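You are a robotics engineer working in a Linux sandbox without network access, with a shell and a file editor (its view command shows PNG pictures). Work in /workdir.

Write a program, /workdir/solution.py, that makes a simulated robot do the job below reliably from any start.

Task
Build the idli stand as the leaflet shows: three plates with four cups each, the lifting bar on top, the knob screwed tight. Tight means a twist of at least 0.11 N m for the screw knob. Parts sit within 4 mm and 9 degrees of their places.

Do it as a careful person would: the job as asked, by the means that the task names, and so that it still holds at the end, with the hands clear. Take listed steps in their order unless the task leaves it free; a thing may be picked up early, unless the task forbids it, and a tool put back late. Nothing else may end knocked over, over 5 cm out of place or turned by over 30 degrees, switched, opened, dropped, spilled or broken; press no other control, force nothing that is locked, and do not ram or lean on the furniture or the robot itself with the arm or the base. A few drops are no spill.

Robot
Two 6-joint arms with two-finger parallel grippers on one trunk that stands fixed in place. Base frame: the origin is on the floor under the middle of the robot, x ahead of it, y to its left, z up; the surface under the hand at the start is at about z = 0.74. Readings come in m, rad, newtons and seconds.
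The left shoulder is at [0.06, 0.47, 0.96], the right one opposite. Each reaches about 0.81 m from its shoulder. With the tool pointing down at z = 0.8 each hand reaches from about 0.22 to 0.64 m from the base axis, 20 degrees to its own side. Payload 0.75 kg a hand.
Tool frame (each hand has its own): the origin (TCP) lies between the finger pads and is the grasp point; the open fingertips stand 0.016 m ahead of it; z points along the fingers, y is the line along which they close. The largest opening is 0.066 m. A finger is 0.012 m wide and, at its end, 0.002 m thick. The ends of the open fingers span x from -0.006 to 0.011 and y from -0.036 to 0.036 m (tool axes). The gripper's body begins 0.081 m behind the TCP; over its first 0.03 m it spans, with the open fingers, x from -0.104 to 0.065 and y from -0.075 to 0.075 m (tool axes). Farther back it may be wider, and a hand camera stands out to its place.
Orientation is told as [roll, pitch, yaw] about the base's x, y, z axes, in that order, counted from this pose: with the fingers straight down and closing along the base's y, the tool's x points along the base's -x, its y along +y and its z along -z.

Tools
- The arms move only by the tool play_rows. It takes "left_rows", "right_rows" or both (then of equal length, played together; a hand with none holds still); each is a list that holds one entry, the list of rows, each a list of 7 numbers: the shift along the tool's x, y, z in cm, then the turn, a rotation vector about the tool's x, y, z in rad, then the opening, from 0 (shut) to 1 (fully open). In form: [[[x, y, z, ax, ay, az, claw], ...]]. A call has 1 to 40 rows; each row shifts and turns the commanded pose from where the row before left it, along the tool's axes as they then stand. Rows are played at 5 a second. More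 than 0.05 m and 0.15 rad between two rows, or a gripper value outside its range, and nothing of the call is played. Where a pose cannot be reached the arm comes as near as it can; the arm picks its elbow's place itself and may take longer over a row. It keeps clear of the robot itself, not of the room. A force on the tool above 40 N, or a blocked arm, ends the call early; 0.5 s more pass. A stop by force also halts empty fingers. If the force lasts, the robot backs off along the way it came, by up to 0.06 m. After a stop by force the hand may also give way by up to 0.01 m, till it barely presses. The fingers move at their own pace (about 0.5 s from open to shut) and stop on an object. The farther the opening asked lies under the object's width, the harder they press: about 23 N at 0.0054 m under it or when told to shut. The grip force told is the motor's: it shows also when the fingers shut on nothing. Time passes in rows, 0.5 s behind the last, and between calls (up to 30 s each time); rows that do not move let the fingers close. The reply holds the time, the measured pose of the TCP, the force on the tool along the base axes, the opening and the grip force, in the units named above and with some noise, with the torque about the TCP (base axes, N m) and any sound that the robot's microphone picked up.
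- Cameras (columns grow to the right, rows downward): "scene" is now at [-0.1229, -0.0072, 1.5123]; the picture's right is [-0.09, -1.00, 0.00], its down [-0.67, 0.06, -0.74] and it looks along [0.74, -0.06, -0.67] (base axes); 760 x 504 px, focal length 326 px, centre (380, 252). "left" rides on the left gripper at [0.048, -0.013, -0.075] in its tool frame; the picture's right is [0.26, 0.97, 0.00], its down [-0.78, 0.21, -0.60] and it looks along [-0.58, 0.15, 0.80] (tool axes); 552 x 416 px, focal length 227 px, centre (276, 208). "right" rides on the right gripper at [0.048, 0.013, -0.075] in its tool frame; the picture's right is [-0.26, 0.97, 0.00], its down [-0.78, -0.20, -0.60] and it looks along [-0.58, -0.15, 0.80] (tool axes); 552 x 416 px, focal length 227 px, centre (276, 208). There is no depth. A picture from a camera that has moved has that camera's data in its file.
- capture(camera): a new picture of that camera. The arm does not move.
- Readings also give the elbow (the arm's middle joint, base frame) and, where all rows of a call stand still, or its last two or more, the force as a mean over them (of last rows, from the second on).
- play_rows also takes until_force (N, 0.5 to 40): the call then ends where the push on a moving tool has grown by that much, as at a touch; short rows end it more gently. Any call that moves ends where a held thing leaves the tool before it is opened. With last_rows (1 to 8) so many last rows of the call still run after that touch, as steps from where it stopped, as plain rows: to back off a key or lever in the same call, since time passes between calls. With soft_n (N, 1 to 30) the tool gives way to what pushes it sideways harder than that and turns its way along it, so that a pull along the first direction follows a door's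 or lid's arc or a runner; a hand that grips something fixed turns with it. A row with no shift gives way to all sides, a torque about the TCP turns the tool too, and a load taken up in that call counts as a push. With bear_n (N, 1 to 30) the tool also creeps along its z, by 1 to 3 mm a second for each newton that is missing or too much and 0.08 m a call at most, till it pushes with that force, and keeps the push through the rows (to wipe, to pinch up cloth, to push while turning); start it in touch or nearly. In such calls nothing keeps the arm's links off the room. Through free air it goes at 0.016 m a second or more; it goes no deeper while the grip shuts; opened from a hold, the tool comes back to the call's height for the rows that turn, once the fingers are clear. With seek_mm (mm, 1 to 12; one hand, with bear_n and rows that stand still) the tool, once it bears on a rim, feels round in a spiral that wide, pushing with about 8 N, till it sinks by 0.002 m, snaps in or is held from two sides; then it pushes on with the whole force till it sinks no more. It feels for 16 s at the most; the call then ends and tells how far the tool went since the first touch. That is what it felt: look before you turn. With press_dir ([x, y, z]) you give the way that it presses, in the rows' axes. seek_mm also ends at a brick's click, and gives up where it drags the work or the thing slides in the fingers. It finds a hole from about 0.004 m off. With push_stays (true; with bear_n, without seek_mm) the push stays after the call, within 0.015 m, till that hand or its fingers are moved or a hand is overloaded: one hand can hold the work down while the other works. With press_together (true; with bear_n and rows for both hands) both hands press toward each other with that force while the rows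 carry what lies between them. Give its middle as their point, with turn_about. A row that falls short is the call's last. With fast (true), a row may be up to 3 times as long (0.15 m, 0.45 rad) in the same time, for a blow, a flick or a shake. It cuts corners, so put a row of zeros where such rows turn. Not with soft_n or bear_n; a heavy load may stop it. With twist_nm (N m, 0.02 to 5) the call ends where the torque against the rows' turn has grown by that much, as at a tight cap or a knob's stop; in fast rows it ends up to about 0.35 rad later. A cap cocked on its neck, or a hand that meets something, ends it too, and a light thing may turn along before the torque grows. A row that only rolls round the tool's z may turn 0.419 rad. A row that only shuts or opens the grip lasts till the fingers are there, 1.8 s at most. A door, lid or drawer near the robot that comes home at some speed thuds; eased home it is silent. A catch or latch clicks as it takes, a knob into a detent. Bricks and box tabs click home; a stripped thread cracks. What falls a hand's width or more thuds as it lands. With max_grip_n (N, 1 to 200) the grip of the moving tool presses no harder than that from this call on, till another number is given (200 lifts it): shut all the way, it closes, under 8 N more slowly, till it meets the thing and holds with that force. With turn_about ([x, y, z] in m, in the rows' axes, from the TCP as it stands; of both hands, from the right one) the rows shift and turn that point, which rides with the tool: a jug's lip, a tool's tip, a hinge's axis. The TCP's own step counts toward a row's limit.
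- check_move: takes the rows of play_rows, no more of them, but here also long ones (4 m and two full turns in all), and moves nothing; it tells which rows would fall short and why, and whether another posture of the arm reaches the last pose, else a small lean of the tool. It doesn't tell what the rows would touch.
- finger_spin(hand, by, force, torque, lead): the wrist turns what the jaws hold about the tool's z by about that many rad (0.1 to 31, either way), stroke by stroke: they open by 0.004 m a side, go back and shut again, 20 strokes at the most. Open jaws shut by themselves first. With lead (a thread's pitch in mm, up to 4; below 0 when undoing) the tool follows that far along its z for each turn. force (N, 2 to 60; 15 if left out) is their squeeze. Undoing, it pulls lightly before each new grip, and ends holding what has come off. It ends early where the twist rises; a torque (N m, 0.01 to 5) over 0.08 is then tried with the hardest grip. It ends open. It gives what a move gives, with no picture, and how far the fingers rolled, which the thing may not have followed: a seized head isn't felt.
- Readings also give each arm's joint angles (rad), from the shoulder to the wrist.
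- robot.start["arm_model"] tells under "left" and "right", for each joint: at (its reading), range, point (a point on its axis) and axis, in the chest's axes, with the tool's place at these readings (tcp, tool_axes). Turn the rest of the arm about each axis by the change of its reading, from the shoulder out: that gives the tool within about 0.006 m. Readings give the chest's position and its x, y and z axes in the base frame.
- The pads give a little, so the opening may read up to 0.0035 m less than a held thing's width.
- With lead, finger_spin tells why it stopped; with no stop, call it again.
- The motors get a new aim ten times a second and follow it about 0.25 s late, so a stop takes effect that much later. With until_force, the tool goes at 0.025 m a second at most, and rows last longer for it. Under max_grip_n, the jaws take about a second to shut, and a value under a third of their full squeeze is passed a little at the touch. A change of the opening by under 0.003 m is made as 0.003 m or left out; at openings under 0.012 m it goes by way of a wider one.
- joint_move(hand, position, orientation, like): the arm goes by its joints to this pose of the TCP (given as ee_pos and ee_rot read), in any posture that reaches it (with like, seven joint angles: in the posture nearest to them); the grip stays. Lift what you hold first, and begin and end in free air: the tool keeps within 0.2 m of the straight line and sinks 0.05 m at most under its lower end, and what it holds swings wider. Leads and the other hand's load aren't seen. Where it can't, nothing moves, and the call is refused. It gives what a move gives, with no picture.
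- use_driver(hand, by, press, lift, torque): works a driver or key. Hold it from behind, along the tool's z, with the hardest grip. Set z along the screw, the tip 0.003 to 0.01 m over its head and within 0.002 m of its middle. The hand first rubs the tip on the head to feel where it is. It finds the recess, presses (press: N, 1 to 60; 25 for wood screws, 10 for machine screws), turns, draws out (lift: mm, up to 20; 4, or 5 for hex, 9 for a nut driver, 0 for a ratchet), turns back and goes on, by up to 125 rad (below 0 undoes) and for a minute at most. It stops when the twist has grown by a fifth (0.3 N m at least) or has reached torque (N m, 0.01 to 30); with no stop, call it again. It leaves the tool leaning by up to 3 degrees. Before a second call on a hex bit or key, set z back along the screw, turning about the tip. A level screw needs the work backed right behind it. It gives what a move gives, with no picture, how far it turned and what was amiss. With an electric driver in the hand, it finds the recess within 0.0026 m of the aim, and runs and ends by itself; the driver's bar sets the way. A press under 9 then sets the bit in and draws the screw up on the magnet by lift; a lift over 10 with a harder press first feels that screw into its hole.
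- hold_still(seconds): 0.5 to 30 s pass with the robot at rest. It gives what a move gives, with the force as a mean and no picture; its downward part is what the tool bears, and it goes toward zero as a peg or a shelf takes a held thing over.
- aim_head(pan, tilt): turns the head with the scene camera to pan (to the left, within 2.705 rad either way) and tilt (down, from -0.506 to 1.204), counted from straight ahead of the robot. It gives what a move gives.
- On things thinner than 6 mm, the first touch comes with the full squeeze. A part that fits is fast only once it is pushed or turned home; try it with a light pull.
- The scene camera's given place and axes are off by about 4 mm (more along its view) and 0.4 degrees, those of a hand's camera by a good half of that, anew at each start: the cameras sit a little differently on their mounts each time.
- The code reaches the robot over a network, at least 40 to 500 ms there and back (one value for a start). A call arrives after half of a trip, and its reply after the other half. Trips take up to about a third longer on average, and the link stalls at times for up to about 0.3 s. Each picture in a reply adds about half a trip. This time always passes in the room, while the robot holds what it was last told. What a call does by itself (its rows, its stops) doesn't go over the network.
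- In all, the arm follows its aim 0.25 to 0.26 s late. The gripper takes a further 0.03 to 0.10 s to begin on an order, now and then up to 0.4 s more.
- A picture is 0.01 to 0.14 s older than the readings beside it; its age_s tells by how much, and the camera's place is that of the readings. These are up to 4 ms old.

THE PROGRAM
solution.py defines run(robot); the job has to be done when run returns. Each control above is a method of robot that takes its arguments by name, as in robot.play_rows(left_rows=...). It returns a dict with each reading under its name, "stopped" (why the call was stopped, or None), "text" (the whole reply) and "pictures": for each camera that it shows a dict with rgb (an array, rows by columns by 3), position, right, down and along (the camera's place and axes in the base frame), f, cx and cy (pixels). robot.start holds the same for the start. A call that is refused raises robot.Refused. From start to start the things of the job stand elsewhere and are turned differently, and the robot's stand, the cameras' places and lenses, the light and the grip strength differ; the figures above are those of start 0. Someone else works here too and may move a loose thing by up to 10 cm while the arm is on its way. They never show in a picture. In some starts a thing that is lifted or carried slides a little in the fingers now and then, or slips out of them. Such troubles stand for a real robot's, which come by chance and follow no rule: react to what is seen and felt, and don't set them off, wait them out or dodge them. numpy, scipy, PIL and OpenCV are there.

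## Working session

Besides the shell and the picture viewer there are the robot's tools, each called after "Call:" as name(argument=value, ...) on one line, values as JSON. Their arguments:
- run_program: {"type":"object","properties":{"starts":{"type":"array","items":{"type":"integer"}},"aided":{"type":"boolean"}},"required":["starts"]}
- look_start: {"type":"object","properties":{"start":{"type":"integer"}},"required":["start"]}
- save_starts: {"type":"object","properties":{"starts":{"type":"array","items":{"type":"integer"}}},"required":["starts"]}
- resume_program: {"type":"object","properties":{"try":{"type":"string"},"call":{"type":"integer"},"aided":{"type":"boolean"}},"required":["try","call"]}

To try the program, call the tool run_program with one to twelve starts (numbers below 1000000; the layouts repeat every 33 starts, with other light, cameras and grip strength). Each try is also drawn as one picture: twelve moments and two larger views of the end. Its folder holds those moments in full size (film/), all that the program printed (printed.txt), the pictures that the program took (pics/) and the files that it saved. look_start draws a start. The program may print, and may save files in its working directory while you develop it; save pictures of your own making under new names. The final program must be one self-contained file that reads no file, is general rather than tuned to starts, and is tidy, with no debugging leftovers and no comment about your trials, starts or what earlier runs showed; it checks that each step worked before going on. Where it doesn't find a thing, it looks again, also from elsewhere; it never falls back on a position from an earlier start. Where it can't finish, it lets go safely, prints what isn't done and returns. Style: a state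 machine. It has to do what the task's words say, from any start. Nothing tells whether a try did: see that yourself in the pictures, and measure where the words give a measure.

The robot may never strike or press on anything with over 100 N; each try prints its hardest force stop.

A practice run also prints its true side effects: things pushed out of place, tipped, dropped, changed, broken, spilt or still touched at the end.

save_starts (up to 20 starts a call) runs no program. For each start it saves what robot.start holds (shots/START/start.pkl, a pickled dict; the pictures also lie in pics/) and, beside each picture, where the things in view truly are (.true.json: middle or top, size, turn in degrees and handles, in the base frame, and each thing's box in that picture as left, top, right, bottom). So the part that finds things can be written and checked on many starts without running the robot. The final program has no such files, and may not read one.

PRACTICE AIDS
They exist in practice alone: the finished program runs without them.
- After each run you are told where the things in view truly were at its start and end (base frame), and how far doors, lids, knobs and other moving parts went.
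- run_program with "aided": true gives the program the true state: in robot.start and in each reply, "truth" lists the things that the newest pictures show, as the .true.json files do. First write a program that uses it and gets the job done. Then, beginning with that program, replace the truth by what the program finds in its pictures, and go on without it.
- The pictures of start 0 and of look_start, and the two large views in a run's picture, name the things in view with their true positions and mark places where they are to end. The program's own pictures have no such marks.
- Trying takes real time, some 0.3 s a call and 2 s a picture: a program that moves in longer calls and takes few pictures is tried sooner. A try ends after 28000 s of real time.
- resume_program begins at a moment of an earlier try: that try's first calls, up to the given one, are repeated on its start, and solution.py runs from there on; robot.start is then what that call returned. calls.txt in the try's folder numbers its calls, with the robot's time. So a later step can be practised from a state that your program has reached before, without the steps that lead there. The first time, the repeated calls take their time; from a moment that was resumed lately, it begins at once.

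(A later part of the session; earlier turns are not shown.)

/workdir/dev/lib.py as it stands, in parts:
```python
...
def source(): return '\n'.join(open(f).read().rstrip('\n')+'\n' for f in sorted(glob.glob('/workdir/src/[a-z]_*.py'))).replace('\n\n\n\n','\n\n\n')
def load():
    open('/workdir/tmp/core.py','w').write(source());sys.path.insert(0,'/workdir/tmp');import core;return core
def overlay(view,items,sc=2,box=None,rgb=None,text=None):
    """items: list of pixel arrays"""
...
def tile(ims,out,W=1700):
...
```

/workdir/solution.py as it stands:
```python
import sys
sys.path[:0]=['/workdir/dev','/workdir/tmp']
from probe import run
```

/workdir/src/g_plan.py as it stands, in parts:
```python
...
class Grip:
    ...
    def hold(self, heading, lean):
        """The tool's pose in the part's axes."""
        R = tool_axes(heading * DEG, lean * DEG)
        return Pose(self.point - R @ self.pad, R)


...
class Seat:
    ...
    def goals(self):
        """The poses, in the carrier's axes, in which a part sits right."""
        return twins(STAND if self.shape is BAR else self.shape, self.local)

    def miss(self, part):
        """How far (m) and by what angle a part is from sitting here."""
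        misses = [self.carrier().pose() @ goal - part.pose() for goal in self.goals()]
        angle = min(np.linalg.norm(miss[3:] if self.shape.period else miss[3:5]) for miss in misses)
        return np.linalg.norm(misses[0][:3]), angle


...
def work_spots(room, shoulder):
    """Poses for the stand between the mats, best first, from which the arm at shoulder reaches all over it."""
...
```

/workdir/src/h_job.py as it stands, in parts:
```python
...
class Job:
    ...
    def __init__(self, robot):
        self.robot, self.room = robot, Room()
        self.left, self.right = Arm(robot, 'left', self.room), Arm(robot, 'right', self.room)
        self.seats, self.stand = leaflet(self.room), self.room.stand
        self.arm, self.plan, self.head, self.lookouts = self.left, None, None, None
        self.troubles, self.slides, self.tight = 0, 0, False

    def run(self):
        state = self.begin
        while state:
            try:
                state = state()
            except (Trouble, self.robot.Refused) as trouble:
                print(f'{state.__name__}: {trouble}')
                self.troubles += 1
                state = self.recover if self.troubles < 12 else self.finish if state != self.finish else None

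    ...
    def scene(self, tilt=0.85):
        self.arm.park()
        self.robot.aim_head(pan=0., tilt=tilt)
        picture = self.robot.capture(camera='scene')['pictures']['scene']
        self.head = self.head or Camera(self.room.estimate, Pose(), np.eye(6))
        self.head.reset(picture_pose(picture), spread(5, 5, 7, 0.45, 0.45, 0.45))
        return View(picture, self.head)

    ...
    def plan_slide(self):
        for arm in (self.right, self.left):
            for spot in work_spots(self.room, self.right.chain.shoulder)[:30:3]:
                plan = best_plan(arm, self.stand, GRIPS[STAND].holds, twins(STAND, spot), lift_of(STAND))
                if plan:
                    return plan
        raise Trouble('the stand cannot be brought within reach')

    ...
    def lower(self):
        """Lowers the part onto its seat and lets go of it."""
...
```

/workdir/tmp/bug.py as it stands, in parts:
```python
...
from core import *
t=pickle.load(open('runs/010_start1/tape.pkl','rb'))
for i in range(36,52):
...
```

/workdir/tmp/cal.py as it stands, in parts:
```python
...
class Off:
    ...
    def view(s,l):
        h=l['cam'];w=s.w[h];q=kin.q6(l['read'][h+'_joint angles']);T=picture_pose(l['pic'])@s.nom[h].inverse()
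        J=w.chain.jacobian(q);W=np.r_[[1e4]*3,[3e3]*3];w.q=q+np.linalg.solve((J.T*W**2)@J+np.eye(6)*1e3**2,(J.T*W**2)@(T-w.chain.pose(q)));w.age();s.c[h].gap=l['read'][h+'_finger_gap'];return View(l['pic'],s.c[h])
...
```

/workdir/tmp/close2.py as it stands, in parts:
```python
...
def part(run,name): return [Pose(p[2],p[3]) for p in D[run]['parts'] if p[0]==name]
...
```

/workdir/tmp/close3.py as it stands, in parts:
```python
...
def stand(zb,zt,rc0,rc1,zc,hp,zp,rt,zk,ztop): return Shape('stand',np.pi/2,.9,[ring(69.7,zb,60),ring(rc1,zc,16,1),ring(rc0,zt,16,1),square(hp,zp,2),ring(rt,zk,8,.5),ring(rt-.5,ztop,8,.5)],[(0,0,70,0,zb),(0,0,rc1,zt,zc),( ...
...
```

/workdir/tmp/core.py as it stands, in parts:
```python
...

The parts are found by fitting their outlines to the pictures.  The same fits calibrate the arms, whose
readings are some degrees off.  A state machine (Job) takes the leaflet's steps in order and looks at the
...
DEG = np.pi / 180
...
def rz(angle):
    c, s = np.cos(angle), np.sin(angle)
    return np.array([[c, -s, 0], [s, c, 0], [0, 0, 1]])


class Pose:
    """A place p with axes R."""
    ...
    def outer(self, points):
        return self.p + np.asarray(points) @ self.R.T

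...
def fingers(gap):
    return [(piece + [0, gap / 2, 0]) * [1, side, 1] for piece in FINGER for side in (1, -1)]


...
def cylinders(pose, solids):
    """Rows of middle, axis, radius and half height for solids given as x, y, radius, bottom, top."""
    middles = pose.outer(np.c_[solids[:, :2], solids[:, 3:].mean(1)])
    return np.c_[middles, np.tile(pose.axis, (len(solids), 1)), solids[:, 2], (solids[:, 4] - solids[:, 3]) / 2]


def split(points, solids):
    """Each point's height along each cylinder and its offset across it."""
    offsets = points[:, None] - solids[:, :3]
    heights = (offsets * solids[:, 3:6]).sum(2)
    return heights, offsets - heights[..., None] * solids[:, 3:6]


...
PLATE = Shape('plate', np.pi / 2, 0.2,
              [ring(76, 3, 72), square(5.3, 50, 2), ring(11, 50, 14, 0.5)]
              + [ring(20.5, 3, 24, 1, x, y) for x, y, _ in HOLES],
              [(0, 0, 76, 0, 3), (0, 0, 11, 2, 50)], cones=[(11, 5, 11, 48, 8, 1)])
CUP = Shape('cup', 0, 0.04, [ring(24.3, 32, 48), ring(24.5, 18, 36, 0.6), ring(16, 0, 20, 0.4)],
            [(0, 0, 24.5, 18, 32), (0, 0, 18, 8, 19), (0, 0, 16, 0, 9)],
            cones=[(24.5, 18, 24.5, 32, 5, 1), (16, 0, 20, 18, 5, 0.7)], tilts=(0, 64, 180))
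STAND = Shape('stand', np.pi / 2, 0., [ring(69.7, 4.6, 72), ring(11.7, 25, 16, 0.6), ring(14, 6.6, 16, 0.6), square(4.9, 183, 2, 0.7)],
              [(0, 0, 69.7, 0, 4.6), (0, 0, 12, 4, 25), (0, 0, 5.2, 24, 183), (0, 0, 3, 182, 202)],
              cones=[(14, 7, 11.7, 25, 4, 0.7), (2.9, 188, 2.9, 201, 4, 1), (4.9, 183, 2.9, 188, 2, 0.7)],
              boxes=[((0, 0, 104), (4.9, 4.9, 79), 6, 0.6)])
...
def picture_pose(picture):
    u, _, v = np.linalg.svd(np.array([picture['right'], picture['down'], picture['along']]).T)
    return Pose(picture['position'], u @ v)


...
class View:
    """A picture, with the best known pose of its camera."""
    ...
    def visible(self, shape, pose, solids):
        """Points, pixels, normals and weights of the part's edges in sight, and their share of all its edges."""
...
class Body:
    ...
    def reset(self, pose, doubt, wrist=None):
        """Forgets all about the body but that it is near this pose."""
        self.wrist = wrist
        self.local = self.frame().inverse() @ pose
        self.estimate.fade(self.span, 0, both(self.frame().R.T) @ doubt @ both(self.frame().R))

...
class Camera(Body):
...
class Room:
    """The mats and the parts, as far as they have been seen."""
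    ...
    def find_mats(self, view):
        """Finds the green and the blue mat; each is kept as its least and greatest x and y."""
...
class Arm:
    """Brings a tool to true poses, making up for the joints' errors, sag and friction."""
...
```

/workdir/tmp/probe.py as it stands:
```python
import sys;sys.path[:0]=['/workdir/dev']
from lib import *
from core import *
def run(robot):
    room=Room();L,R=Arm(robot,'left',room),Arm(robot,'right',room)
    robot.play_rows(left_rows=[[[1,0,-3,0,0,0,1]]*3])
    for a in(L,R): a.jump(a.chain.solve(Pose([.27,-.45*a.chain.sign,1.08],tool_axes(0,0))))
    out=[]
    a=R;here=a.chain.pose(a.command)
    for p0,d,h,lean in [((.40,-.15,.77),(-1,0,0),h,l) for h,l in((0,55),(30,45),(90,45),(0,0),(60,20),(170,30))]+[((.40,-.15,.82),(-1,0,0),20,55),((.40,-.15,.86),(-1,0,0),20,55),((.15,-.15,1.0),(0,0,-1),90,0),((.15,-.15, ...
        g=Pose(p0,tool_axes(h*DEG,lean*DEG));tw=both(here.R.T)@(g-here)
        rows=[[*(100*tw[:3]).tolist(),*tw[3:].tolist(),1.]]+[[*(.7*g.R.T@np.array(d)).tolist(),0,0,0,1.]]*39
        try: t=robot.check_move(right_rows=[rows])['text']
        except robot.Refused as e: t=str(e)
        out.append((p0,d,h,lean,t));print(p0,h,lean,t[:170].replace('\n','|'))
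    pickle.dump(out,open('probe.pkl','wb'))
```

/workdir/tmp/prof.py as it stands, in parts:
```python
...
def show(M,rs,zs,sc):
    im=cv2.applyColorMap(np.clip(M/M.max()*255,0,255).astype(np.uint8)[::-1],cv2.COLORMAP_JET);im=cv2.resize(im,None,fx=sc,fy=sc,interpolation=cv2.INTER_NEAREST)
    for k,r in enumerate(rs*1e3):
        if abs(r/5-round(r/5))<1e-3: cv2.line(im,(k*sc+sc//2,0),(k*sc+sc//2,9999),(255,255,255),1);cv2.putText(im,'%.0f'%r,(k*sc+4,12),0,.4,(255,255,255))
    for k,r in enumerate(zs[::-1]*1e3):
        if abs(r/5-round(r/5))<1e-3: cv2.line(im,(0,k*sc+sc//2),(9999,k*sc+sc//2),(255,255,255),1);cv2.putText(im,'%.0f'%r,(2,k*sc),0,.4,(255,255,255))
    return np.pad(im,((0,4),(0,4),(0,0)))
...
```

```bash
cd /workdir; df -h . | tail -1; cat > dev/harness.py <<'E'
"""dev harness: logs, tape (without rgb), job snapshots. solution.py stub: from harness import make; run=make(core_module, resume_state)"""
import pickle,time,sys,os,io,glob,traceback,importlib.util,numpy as np,cv2
np.set_printoptions(precision=3,suppress=True,linewidth=200)
def module(path):
    sp=importlib.util.spec_from_file_location('core',path);m=importlib.util.module_from_spec(sp);sys.modules['core']=m;sp.loader.exec_module(m);return m
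def strip(r):
    if isinstance(r,str): return r
    r=dict(r);r['pictures']={c:{k:v for k,v in p.items() if k!='rgb'} for c,p in r.get('pictures',{}).items()};return r
class Rec:
    def __init__(s,robot,n=0): s._r=robot;s.Refused=robot.Refused;s.start=robot.start;s.n=n;s.clock=0;s.truth=robot.start.get('truth');s.f=open('tape.pkl','wb');pickle.dump((n,'start',{},strip(robot.start)),s.f);s.last=robot.start
    def __getattr__(s,name):
        def call(**k):
            s.n+=1
            try: r=getattr(s._r,name)(**k)
            except s.Refused as e: pickle.dump((s.n,name,k,str(e)),s.f);s.f.flush();raise
            pickle.dump((s.n,name,k,strip(r)),s.f);s.f.flush();s.truth=r.get('truth') or s.truth;s.clock=r.get('clock',s.clock)
            if name!='capture': s.last=r
            return r
        return call
def stream(path):
    with open(path,'rb') as f:
        while True:
            try: yield pickle.load(f)
            except EOFError: return
def rundir(run): return glob.glob(f'/workdir/runs/{run}*')[0] if not run.startswith('/') else run
def tape(run):
    """{n:(name,args,reply)}; reply pictures get 'file'"""
    d=rundir(run);T={};files=sorted((f for f in glob.glob(d+'/pics/*.png')),key=lambda f:int(os.path.basename(f).split('_')[0]))
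    T={n:(name,k,r) for n,name,k,r in stream(d+'/tape.pkl')};caps=[n for n in T if T[n][0]=='capture'];first=min(T)
    for c,p in T[first][2]['pictures'].items(): p['file']=d+f'/pics/000_{c}.png'
    files=[f for f in files if not os.path.basename(f).startswith('000_')]
    for n,f in zip(caps[::-1],files[::-1]): T[n][2]['pictures'][T[n][1]['camera']]['file']=f
    return T
def loaded(r):
    r=dict(r);r['pictures']={c:dict(p,rgb=cv2.imread(p['file'])[:,:,::-1].copy()) for c,p in r['pictures'].items() if 'file' in p and os.path.exists(p['file'])};return r
class End(BaseException): pass
class Play:
    class Refused(Exception): pass
    def __init__(s,run,n=None,stop=10**9): s.T=tape(run);s.n=min(s.T) if n is None else n;s.start=loaded(s.T[min(s.T)][2]);s.truth=s.start.get('truth');s.clock=0;s.stop=stop;s.last=s.start
    def __getattr__(s,name):
        def call(**k):
            s.n+=1
            if s.n not in s.T or s.T[s.n][0]!=name or s.n>s.stop: raise End(f'{s.n} wanted {name}')
            r=s.T[s.n][2]
            if isinstance(r,str): raise s.Refused(r)
            s.truth=r.get('truth') or s.truth;s.clock=r.get('clock',s.clock)
            if name!='capture': s.last=r
            return loaded(r)
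        return call
def dump(C,job,path):
    class P(pickle.Pickler):
        def persistent_id(s,o):
            if isinstance(o,C.Shape): return o.name
            if o is job.robot: return 'robot'
            if isinstance(o,C.View) or type(o).__name__=='generator': return 'none'
    with open(path,'wb') as f: P(f).dump(job)
def restore(C,robot,path):
    class U(pickle.Unpickler):
        def persistent_load(s,i): return robot if i=='robot' else None if i=='none' else getattr(C,i.upper())
    return U(open(path,'rb')).load()
STATES='begin survey search choose fetch slide carry thread lower set_down verify tighten inspect recover finish seat_knob find_stand'.split()
def instrument(C,robot,out,save=True):
    def log(*a): print(f'{robot.n:4d} {robot.clock:6.0f}',*a,file=out,flush=True)
    C.log=log;looks=open('looks.pkl','wb') if save else None
    def pid(job,p): return p.shape.name[0].upper()+str(job.room.parts.index(p))
    def wrap(name):
        old=getattr(C.Job,name)
        def f(s):
            if save and name in('choose','tighten','carry'): dump(C,s,f'state_{robot.n}.pkl')
            t=time.process_time()
            try: r=old(s)
            except Exception as e: log(name,'RAISED',repr(e));raise
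            a=s.arm;extra=''
            if name=='choose' and getattr(r,'__name__','')=='fetch':
                p=s.plan;extra=f'{pid(s,p.part)} at {p.part.pose().p} tilt {p.part.pose().tilt/C.DEG:.0f} {p.arm.side} lean {np.degrees(np.arccos(-p.hold.R[2,2])):.0f} worth {p.worth:.1f} seat {s.seats.index(p.seat) if p.seat else None}'
            if name=='verify': d,an=s.plan.seat.miss(s.plan.part);extra=f'miss {d*1e3:.1f}mm {an/C.DEG:.1f}deg'
            if name in('fetch','carry','thread','slide'): extra=f'gap {a.gap*1e3:.1f} F {a.force}'
            if name=='slide': extra+=f' stand {s.stand.pose().p} {s.stand.pose().yaw/C.DEG:.1f}'
            log(name,'->',getattr(r,'__name__',None),f'cpu {time.process_time()-t:.1f}',extra);return r
        f.__name__=name;setattr(C.Job,name,f)
    for n in STATES:
        if hasattr(C.Job,n): wrap(n)
    oldloc=C.View.locate;Q={}
    def locate(v,shape,pose,*a,**k): r=oldloc(v,shape,pose,*a,**k);Q['fit']=(r,pose);return r
    C.View.locate=locate;oldcheck=C.Room.check
    def check(room,view,part,*a,**k):
        Q.pop('fit',None);r=oldcheck(room,view,part,*a,**k)
        if 'fit' in Q: f,p0=Q['fit'];Q.setdefault('all',[]).append((part,r,f.quality,f.share,np.linalg.norm(f.pose.p-p0.p)))
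        return r
    C.Room.check=check;oldlook=C.Job.look
    def look(s,*a,**k):
        Q['all']=[];r=oldlook(s,*a,**k)
        log('   look',s.arm.side[0],' '.join(f"{pid(s,p) if ok else pid(s,p).lower()+'?'}:{q*100:.0f}"+(f'/{d*1e3:.1f}' if d>.0012 else '') for p,ok,q,sh,d in Q['all']))
        if save: pickle.dump(dict(n=robot.n,side=s.arm.side,cam=(s.view.pose.p,s.view.pose.R),tool=(s.arm.pose().p,s.arm.pose().R),gap=s.arm.gap,parts=[(p.shape.name,p.known,p in r,p.pose().p,p.pose().R) for p in s.room.parts],truth=robot.truth),looks);looks.flush()
        return r
    C.Job.look=look;oldplay=C.Arm.play
    def play(a,legs,step,free,*x,**k):
        r=oldplay(a,legs,step,free,*x,**k);m=a.pose()-a.wrist.pose(legs[-1][-1]);log('      move',a.side[0],step,'miss',np.round(m[:3]*1e3,1),np.round(m[3:]/C.DEG,1),'F',a.force);return r
    C.Arm.play=play
def make(path,resume=None,state='choose',patch=None):
    def run(robot):
        C=module(path);n=int(resume.split('_')[-1][:-4]) if resume else 0
        r=Rec(robot,n);instrument(C,r,open('log.txt','w'))
        if patch: exec(open(patch).read(),dict(C=C,robot=r,np=np))
        job=restore(C,r,resume) if resume else C.Job(r)
        if resume: C.Job.begin=getattr(C.Job,state)
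        job.run();dump(C,job,'state_end.pkl');print('seated',sum(bool(s.part) for s in job.seats),'tight',job.tight,'troubles',job.troubles)
    return run
def replay(run,n=None,state='choose',stop=10**9,path=None,out=sys.stdout,before=None):
    import lib
    if not path: lib.load()
    C=module(path or '/workdir/tmp/core.py');r=Play(run,n,stop);instrument(C,r,out,False)
    job=restore(C,r,rundir(run)+f'/state_{n}.pkl') if n else C.Job(r)
    if n: C.Job.begin=getattr(C.Job,state)
    if before: before(C,job)
    try: job.run()
    except End as e: print('end',e)
    return C,job
E
cat > dev/stub.py <<'E'
"""python dev/stub.py [state_file [state [patch]]] : freezes src into tmp/v/core_N.py and writes the dev stub"""
import sys,glob,os;sys.path[:0]=['/workdir/dev'];import lib
lib.load();os.makedirs('/workdir/tmp/v',exist_ok=True);p=f"/workdir/tmp/v/core_{len(glob.glob('/workdir/tmp/v/core_*.py'))}.py";open(p,'w').write(lib.source())
a=[None if x=='-' else x for x in sys.argv[1:]]
if a and a[0]: a[0]=os.path.abspath(a[0])
open('/workdir/solution.py','w').write(f"import sys\nsys.path[:0]=['/workdir/dev']\nfrom harness import make\nrun=make({p!r},*{a!r})\n");print(p)
E
cat > dev/show.py <<'E'
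"""python dev/show.py RUN scale n1 n2 ... : overlays of looks -> tmp/a.png (green seen, red not seen)"""
import sys;sys.path[:0]=['/workdir/dev'];from lib import *;load();from core import *;import harness as H
run,sc=sys.argv[1],float(sys.argv[2]);T=H.tape(run);L={d['n']:d for d in H.stream(H.rundir(run)+'/looks.pkl')};ims=[]
class FC:
    def __init__(s,d): s.d=d
    def pose(s): return Pose(*s.d['cam'])
    def blinds(s): return [Pose(*s.d['tool']).outer(p) for p in fingers(s.d['gap'])]
for a in sys.argv[3:]:
    n=int(a.rstrip('r'));d=L[n];pic=H.loaded(T[n][2])['pictures'][d['side']];v=View(pic,FC(d));P=[(globals()[x[0].upper()],Pose(x[3],x[4]),x[2]) for x in d['parts'] if x[1]]
    S=[cylinders(p,s.solids) for s,p,_ in P]
    items=[] if a.endswith('r') else [(v.visible(s,p,np.concatenate([np.zeros((0,8))]+S[:i]+S[i+1:]))[1],(0,255,0) if ok else (0,0,255)) for i,(s,p,ok) in enumerate(P)]
    ims.append(overlay(v,items,sc,None,pic['rgb'],str(n)))
tile(ims,'/workdir/tmp/a.png')
E
python dev/stub.py; python - <<'E'
import sys;sys.path[:0]=['/workdir/dev']
from lib import *
load()
from core import *
import json,time
# offline plan check on the truth of all layouts
class Fake:
    Refused=Exception
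for k in range(0,32):
    st=pickle.load(open(f'/workdir/shots/{k}/start.pkl','rb'));Fake.start=st;job=Job(Fake);room=job.room
    pic=st['pictures']['scene'];cam=Camera(room.estimate,picture_pose(pic),np.eye(6))
    if not room.find_mats(View(pic,cam)): print(k,'no mats');continue
    th=json.load(open(glob.glob(f'/workdir/shots/{k}/pics/*scene.true.json')[0]))['things']
    for t in th:
        sh={'idli stand':STAND,'idli plate':PLATE,'idli cup':CUP}.get(t['name'])
        if sh is None: continue
        p=[p for p in room.parts if p.shape is sh and not p.known][0];p.known=True;p.reset(Pose(np.array(t['centre'])-[0,0,sh.height/2],rz(t['yaw']*DEG)),np.eye(6))
    t0=time.process_time()
    try:
        p=job.plan_slide();g=p.goals[0];print(k,np.round(np.array(room.mats).ravel(),2),room.stand.pose().p[:2],'->',g.p[:2],'DR %.3f DL %.3f'%tuple(np.linalg.norm((g.p-a.chain.shoulder)[:2]) for a in(job.right,job.left)),p.arm.side[0],'%.1f cpu %.1f'%(p.worth,time.process_time()-t0))
    except Trouble as e: print(k,np.round(np.array(room.mats).ravel(),2),room.stand.pose().p[:2],e,len(work_spots(room,job.right.chain.shoulder)))
E
```

```text
/dev/vda        252G  2.0G   80G   3% /
/workdir/tmp/v/core_0.py
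0 [ 0.33  0.08  0.66  0.41  0.33 -0.39  0.64 -0.15] [ 0.528 -0.048] -> [ 0.386 -0.05 ] DR 0.532 DL 0.614 r 3.7 cpu 0.2
1 [ 0.28  0.13  0.61  0.46  0.29 -0.35  0.6  -0.1 ] [0.471 0.005] -> [ 0.344 -0.015] DR 0.536 DL 0.562 r 3.8 cpu 0.2
2 [ 0.27  0.08  0.57  0.34  0.28 -0.4   0.59 -0.15] [ 0.453 -0.045] -> [ 0.352 -0.045] DR 0.516 DL 0.592 r 3.6 cpu 0.2
3 [ 0.27  0.13  0.6   0.46  0.28 -0.35  0.59 -0.1 ] [0.461 0.012] -> [ 0.332 -0.005] DR 0.539 DL 0.547 r 3.8 cpu 0.2
4 [ 0.27  0.13  0.59  0.45  0.27 -0.35  0.58 -0.1 ] [0.417 0.012] -> [ 0.326 -0.005] DR 0.536 DL 0.544 r 3.7 cpu 0.2
5 [ 0.32  0.08  0.65  0.41  0.32 -0.4   0.64 -0.15] [ 0.475 -0.048] -> [ 0.378 -0.05 ] DR 0.527 DL 0.610 r 3.7 cpu 0.2
6 [ 0.37  0.06  0.61  0.38  0.37 -0.41  0.69 -0.17] [ 0.577 -0.035] -> [ 0.41  -0.065] DR 0.535 DL 0.639 r 3.7 cpu 0.1
7 [ 0.27  0.03  0.6   0.36  0.27 -0.47  0.58 -0.22] [ 0.409 -0.086] -> [ 0.352 -0.115] DR 0.460 DL 0.654 r 3.5 cpu 0.2
8 [ 0.27  0.12  0.61  0.46  0.28 -0.35  0.6  -0.1 ] [0.432 0.006] -> [ 0.328 -0.005] DR 0.537 DL 0.545 r 3.7 cpu 0.2
9 [ 0.34  0.07  0.68  0.4   0.33 -0.39  0.65 -0.15] [ 0.521 -0.046] -> [ 0.394 -0.05 ] DR 0.537 DL 0.618 r 3.7 cpu 0.2
10 [ 0.32  0.07  0.65  0.39  0.33 -0.4   0.64 -0.16] [ 0.532 -0.032] -> [ 0.384 -0.055] DR 0.526 DL 0.617 r 3.7 cpu 0.2
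11 [ 0.27  0.12  0.6   0.45  0.28 -0.35  0.59 -0.11] [0.412 0.013] -> [ 0.332 -0.01 ] DR 0.534 DL 0.552 r 3.8 cpu 0.2
12 [ 0.27  0.13  0.59  0.46  0.27 -0.34  0.59 -0.1 ] [0.445 0.013] -> [ 0.328 -0.005] DR 0.537 DL 0.545 r 3.7 cpu 0.2
13 [ 0.32  0.07  0.62  0.39  0.34 -0.4   0.67 -0.16] [ 0.464 -0.054] -> [ 0.382 -0.055] DR 0.525 DL 0.616 r 3.6 cpu 0.2
14 [ 0.28  0.08  0.61  0.41  0.29 -0.4   0.63 -0.15] [ 0.493 -0.038] -> [ 0.35 -0.05] DR 0.510 DL 0.595 r 3.7 cpu 0.2
15 [ 0.38  0.12  0.72  0.45  0.38 -0.35  0.69 -0.11] [0.495 0.01 ] -> [ 0.396 -0.02 ] DR 0.562 DL 0.594 l 3.7 cpu 0.3
16 [ 0.27  0.13  0.59  0.45  0.27 -0.34  0.58 -0.1 ] [0.434 0.019] -> [ 0.326 -0.005] DR 0.536 DL 0.544 r 3.8 cpu 0.2
17 [ 0.29  0.12  0.62  0.45  0.29 -0.35  0.61 -0.11] [0.432 0.011] -> [ 0.348 -0.015] DR 0.538 DL 0.564 r 3.8 cpu 0.2
18 [ 0.38  0.12  0.71  0.45  0.38 -0.36  0.7  -0.11] [0.501 0.008] -> [ 0.398 -0.025] DR 0.559 DL 0.599 l 3.8 cpu 0.3
19 [ 0.32  0.13  0.64  0.46  0.32 -0.34  0.63 -0.1 ] [0.469 0.016] -> [ 0.352 -0.02 ] DR 0.536 DL 0.570 r 3.7 cpu 0.2
20 [ 0.28  0.13  0.62  0.46  0.27 -0.34  0.61 -0.09] [0.455 0.006] -> [ 0.332 -0.005] DR 0.539 DL 0.547 r 3.7 cpu 0.2
21 [ 0.32  0.08  0.64  0.4   0.33 -0.4   0.64 -0.16] [ 0.429 -0.046] -> [ 0.38  -0.055] DR 0.524 DL 0.615 r 3.7 cpu 0.2
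22 [ 0.28  0.08  0.6   0.39  0.28 -0.4   0.59 -0.15] [ 0.44  -0.048] -> [ 0.356 -0.05 ] DR 0.514 DL 0.598 r 3.7 cpu 0.2
23 [ 0.38  0.08  0.71  0.4   0.38 -0.4   0.7  -0.15] [ 0.485 -0.052] -> [ 0.398 -0.055] DR 0.535 DL 0.624 r 3.7 cpu 0.1
24 [ 0.28  0.12  0.58  0.34  0.28 -0.36  0.6  -0.11] [ 0.39  -0.004] -> [ 0.346 -0.015] DR 0.537 DL 0.563 r 3.7 cpu 0.2
25 [ 0.28  0.14  0.6   0.46  0.28 -0.34  0.59 -0.09] [0.464 0.009] -> [ 0.338 -0.01 ] DR 0.537 DL 0.555 r 3.8 cpu 0.2
26 [ 0.4   0.12  0.71  0.45  0.38 -0.35  0.69 -0.11] [0.52  0.017] -> [ 0.402 -0.025] DR 0.561 DL 0.602 l 3.8 cpu 0.2
27 [ 0.35  0.13  0.67  0.45  0.36 -0.34  0.68 -0.1 ] [0.566 0.001] the stand cannot be brought within reach 12
28 [ 0.27  0.12  0.59  0.45  0.28 -0.35  0.59 -0.11] [0.439 0.03 ] -> [ 0.33 -0.01] DR 0.533 DL 0.551 r 3.7 cpu 0.2
29 [ 0.32  0.13  0.65  0.45  0.33 -0.35  0.65 -0.11] [ 0.43  -0.016] -> [ 0.352 -0.02 ] DR 0.536 DL 0.570 r 3.7 cpu 0.2
30 [ 0.27  0.13  0.59  0.45  0.27 -0.35  0.59 -0.11] [0.401 0.004] -> [ 0.328 -0.005] DR 0.537 DL 0.545 r 3.8 cpu 0.2
31 [ 0.27  0.13  0.59  0.45  0.27 -0.35  0.58 -0.11] [ 0.456 -0.002] -> [ 0.326 -0.005] DR 0.536 DL 0.544 r 3.7 cpu 0.2
```

Call:
run_program(starts=[3,10], aided=true)

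```text
start 3: the program ran to its end; ended at 74 s after 28 calls; force stops 0; side effects: idli foot is still touched; picture: runs/012_start3/film.png
truly, at the start (base frame, m): idli stand middle [0.461, 0.012, 0.841], turned -14.0 degrees; idli plate middle [0.566, 0.428, 0.774], turned 99.0 degrees; idli cup middle [0.317, -0.148, 0.765], turned -90.0 degrees; idli cup middle [0.289, -0.24, 0.765], turned 96.0 degrees; idli cup middle [0.294, -0.338, 0.765], turned 1.0 degrees; idli cup middle [0.426, -0.397, 0.756], turned 105.0 degrees; idli plate middle [0.523, 0.204, 0.774], turned -79.0 degrees; idli cup middle [0.397, -0.23, 0.765], turned -90.0 degrees; idli cup middle [0.397, -0.312, 0.765], turned -90.0 degrees; idli cup middle [0.499, -0.151, 0.765], turned -23.0 degrees; idli cup middle [0.498, -0.229, 0.765], turned 73.0 degrees; idli plate middle [0.351, 0.376, 0.774], turned -68.0 degrees; idli cup middle [0.507, -0.389, 0.756], turned 23.0 degrees; idli cup middle [0.589, -0.045, 0.756], turned -8.0 degrees; idli cup middle [0.586, -0.212, 0.765], turned -55.0 degrees; idli cup middle [0.598, -0.373, 0.756], turned -68.0 degrees
truly, at the end (base frame, m): idli stand middle [0.461, 0.012, 0.841], turned -13.0 degrees; idli plate middle [0.566, 0.428, 0.774], turned 99.0 degrees; idli cup middle [0.317, -0.148, 0.765], turned -90.0 degrees; idli cup middle [0.289, -0.24, 0.765], turned 96.0 degrees; idli cup middle [0.294, -0.338, 0.765], turned 1.0 degrees; idli plate middle [0.523, 0.204, 0.774], turned -79.0 degrees; idli cup middle [0.397, -0.23, 0.765], turned -90.0 degrees; idli cup middle [0.499, -0.151, 0.765], turned -23.0 degrees; idli cup middle [0.498, -0.229, 0.765], turned 73.0 degrees; idli plate middle [0.351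, 0.376, 0.774], turned -68.0 degrees; idli cup middle [0.507, -0.389, 0.756], turned 23.0 degrees; idli cup middle [0.589, -0.045, 0.756], turned -8.0 degrees; idli cup middle [0.586, -0.212, 0.765], turned -55.0 degrees; idli cup middle [0.598, -0.373, 0.756], turned -68.0 degrees; lifting bar middle [0.392, 0.205, 0.755], turned -90.0 degrees; screw knob middle [0.318, 0.24, 0.762], turned 44.0 degrees
slide: the right arm cannot reach
finish: the right arm finds no free way
finish: the right arm finds no free way
finish: the right arm finds no free way
finish: the right arm finds no free way
finish: the right arm finds no free way
finish: the right arm finds no free way
finish: the right arm finds no free way
finish: the right arm finds no free way
finish: the right arm finds no free way
finish: the right arm finds no free way
finish: the right arm finds no free way
seated 0 tight False troubles 12

start 10: the program ran to its end; ended at 188 s after 62 calls; force stops 0; side effects: none; picture: runs/012_start10/film.png
truly, at the start (base frame, m): idli stand middle [0.532, -0.032, 0.841], turned -89.0 degrees; idli plate middle [0.645, 0.387, 0.774], turned -68.0 degrees; idli cup middle [0.377, -0.21, 0.765], turned 177.0 degrees; idli cup middle [0.367, -0.28, 0.765], turned -90.0 degrees; idli cup middle [0.45, -0.353, 0.765], turned 27.0 degrees; idli cup middle [0.447, -0.198, 0.765], turned -90.0 degrees; idli plate middle [0.607, 0.178, 0.774], turned 77.0 degrees; idli cup middle [0.543, -0.252, 0.765], turned 33.0 degrees; idli cup middle [0.349, -0.446, 0.756], turned -108.0 degrees; idli cup middle [0.337, -0.356, 0.765], turned 77.0 degrees; idli cup middle [0.525, -0.446, 0.756], turned -145.0 degrees; idli plate middle [0.437, 0.403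, 0.774], turned -84.0 degrees; idli cup middle [0.439, -0.456, 0.756], turned -98.0 degrees; idli cup middle [0.607, -0.164, 0.765], turned 114.0 degrees; idli cup middle [0.671, -0.286, 0.756], turned -127.0 degrees; idli cup middle [0.731, -0.384, 0.756], turned -143.0 degrees
truly, at the end (base frame, m): idli stand middle [0.532, -0.032, 0.841], turned -89.0 degrees; idli plate middle [0.645, 0.387, 0.774], turned -68.0 degrees; idli cup middle [0.377, -0.21, 0.765], turned 177.0 degrees; idli cup middle [0.367, -0.28, 0.765], turned -90.0 degrees; idli cup middle [0.45, -0.353, 0.765], turned 27.0 degrees; idli cup middle [0.447, -0.198, 0.765], turned -90.0 degrees; idli plate middle [0.607, 0.178, 0.774], turned 77.0 degrees; idli cup middle [0.543, -0.252, 0.765], turned 33.0 degrees; idli cup middle [0.349, -0.446, 0.756], turned -108.0 degrees; idli cup middle [0.337, -0.356, 0.765], turned 77.0 degrees; idli cup middle [0.525, -0.446, 0.756], turned -145.0 degrees; idli plate middle [0.437, 0.403, 0.774], turned -84.0 degrees; idli cup middle [0.439, -0.456, 0.756], turned -98.0 degrees; idli cup middle [0.607, -0.164, 0.765], turned 114.0 degrees; idli cup middle [0.671, -0.286, 0.756], turned -127.0 degrees; idli cup middle [0.731, -0.384, 0.756], turned -143.0 degrees
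search: not found: bar
seated 0 tight False troubles 1
```

```bash
cd /workdir; grep -v finish runs/012_start3/log.txt | cut -c1-190 | head -24; grep -v move runs/012_start10/log.txt | cut -c1-170 | head -18; python dev/show.py 012_start10 1.5 7 9 13
```

```text
   3      6 begin -> survey cpu 0.0 
   6     17       move l 0.035 miss [-0.6 -0.5 -0.5] [-0.   0.1 -0. ] F [0.3 0.1 2.1]
   7     17    look l P1:92/4.4 P2:88 P3:89/2.3 B4:68/2.8 K5:70/3.3
   8     21       move l 0.035 miss [1.6 0.2 1.2] [-0.3 -0.1  0.1] F [-4.8  1.2 -0.7]
   9     21    look l P2:91/3.6 B4:61
  10     28       move l 0.035 miss [ 0.6 -0.2  0.4] [ 0.  -0.2  0.1] F [ 4.4 -2.  -0.7]
  11     28    look l P3:86/3.7
  12     31       move l 0.035 miss [ 1.1 -0.1  0.6] [ 0.1 -0.2 -0.1] F [ 3.9 -1.2 -0.9]
  13     31    look l P1:94 P2:90 P3:84 B4:75
  14     35       move l 0.035 miss [0.5 0.1 0.6] [-0.1  0.   0.1] F [ 0.7 -1.3 -3.1]
  15     38       move r 0.035 miss [0.7 1.6 1.1] [0.2 0.1 0. ] F [-3.5 -1.9 -0.1]
  16     38    look r C10:94/3.1 C8:94/1.3 C7:90/2.0 C17:87/2.1 C11:89/3.7 C16:82/3.4 C9:72/3.8 C15:67/7.3 C14:77/3.8 C13:70/5.2
  17     43       move r 0.035 miss [ 0.5 -0.6  0.1] [-0.3 -0.  -0.1] F [3.4 2.  0.2]
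  18     43    look r C12:92/8.9 C6:91/3.7 C10:92/2.8 C8:86/3.1 C7:85/4.3 C17:80/2.1 C16:74
  19     48       move r 0.035 miss [1.  1.8 0.9] [ 0.3 -0.2 -0.1] F [-1.9 -2.9 -1.3]
  20     48    look r S0:74/3.4 C6:94/8.5 C8:96/4.1 C7:94/4.7 C11:88 C9:82/1.3 C15:76
  21     52       move r 0.035 miss [ 1.  -0.5  1.6] [-0.1 -0.1  0.3] F [-4.8 -2.4  0.2]
  22     52    look r C9:98/3.2 C15:88/3.1 C13:70/2.3 C14:77/2.0
  23     57       move r 0.035 miss [-0.2 -0.5 -0.6] [ 0.1  0.3 -0.2] F [ 4.9  0.2 -1. ]
  24     57    look r C16:93/6.4 C14:88/2.3 C11:76/4.2 C8:74/4.0 C9:62
  24     57 survey -> choose cpu 7.9 
  24     57 choose -> fetch cpu 0.2 S0 at [0.464 0.017 0.74 ] tilt 0 right lean 57 worth 3.8 seat None
  25     67       move r 0.035 miss [0.4 0.9 1.5] [ 0.3 -0.5  0.4] F [0.2 1.9 0.9]
  26     67    look r S0:79/4.6 C9:70/2.1 C13:70 C11:65 C15:73
   3      6 begin -> survey cpu 0.0 
   7     16    look l P2:88/5.8 P1:88/6.9 P3:84/3.1 K5:72/10.0
   9     22    look l P1:89/2.4 c17?:31/31.3 K5:57/5.0
  11     32    look l P2:83/1.6 P1:88/1.2 P3:86
  13     36    look l P2:87 P1:96 P3:81 K5:59/4.8
  16     46    look r C10:93 C6:94/2.7 C7:88/2.1 C15:92/1.6 C11:81/3.8 C12:86/7.7 C13:65/8.7 C14:73
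  18     51    look r C9:94/4.7 C8:94/10.8 C16:85/12.5 C10:90/9.2 C6:87/1.4 C15:82/5.8 C7:83/2.2 C12:77
  20     58    look r S0:72/2.5 C8:92/5.3 C6:96/1.2 C7:90/6.0 C10:87/7.6 C11:83 C14:81/2.1
  22     63    look r C13:90/3.9 C14:83 c17?:19/6.3
  24     69    look r C11:79/3.2 C14:80/2.9
  24     69 survey -> choose cpu 23.8 
  24     69 choose -> search cpu 0.0 
  27     81    look l S0:62/2.3 P1:87 c17?:15/34.4 C13:73/2.0
  27     81 search -> choose cpu 1.6 
  27     81 choose -> search cpu 0.0 
  29     85    look l S0:62 P1:87 C13:59
  29     85 search -> choose cpu 2.9 
  29     85 choose -> search cpu 0.0 
```

View /workdir/tmp/a.png

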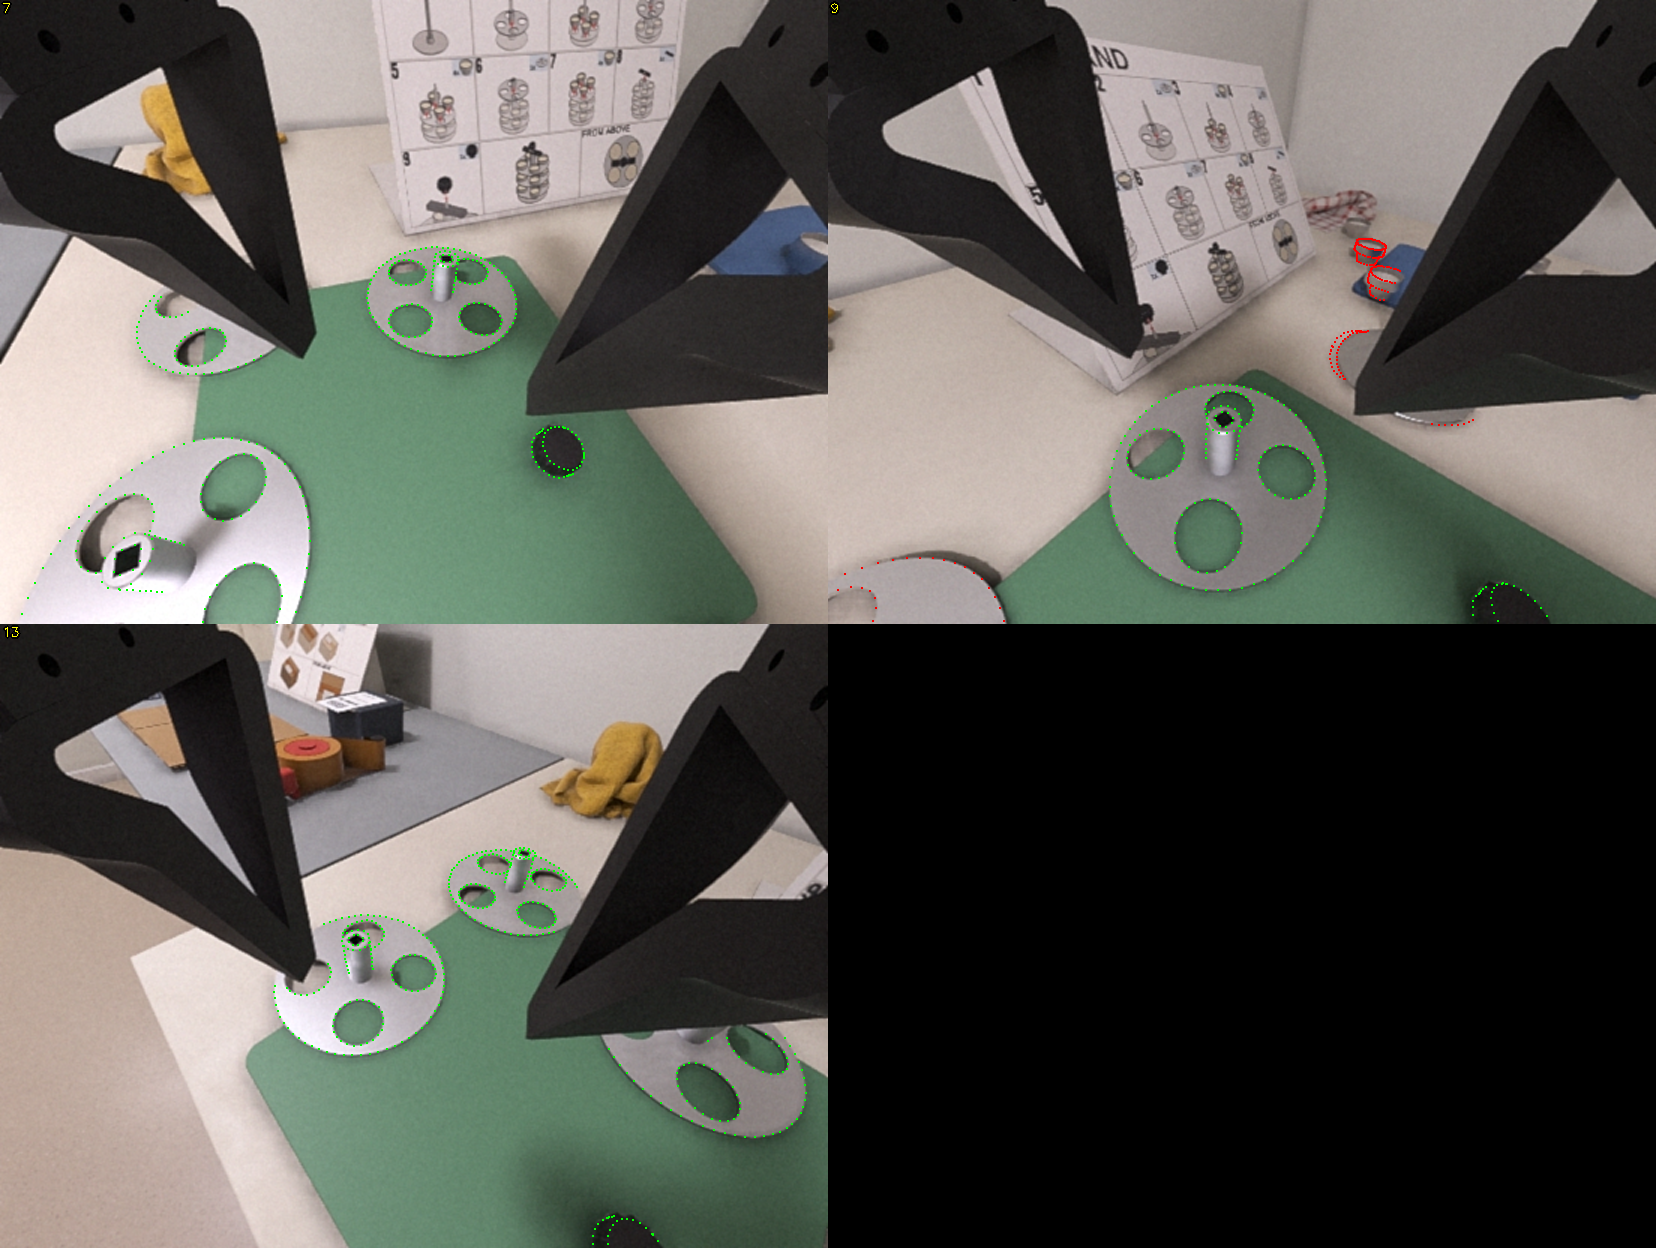

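```bash
cd /workdir; python - <<'E'
import cv2,glob,numpy as np
a=cv2.imread(sorted(glob.glob('runs/012_start10/pics/*scene.png'))[1]);b=cv2.imread(sorted(glob.glob('runs/012_start3/pics/*scene.png'))[1])
cv2.imwrite('tmp/a.png',np.vstack([cv2.resize(m[110:380,100:640],None,fx=2.2,fy=2.2,interpolation=cv2.INTER_CUBIC) for m in(a,b)]))
E
grep -v finish runs/012_start3/log.txt | cut -c1-190 | tail -6
```

```text
  24     57 choose -> fetch cpu 0.2 S0 at [0.464 0.017 0.74 ] tilt 0 right lean 57 worth 3.8 seat None
  25     67       move r 0.035 miss [0.4 0.9 1.5] [ 0.3 -0.5  0.4] F [0.2 1.9 0.9]
  26     67    look r S0:79/4.6 C9:70/2.1 C13:70 C11:65 C15:73
  27     72       move r 0.008 miss [0.2 0.5 0.9] [-0.1 -0.1  0.3] F [-4.5 -7.2  2.5]
  28     74 fetch -> slide cpu 0.4 gap 9.6 F [ -6.4 -10.6   3.3]
  28     74 slide RAISED Trouble('the right arm cannot reach')
```

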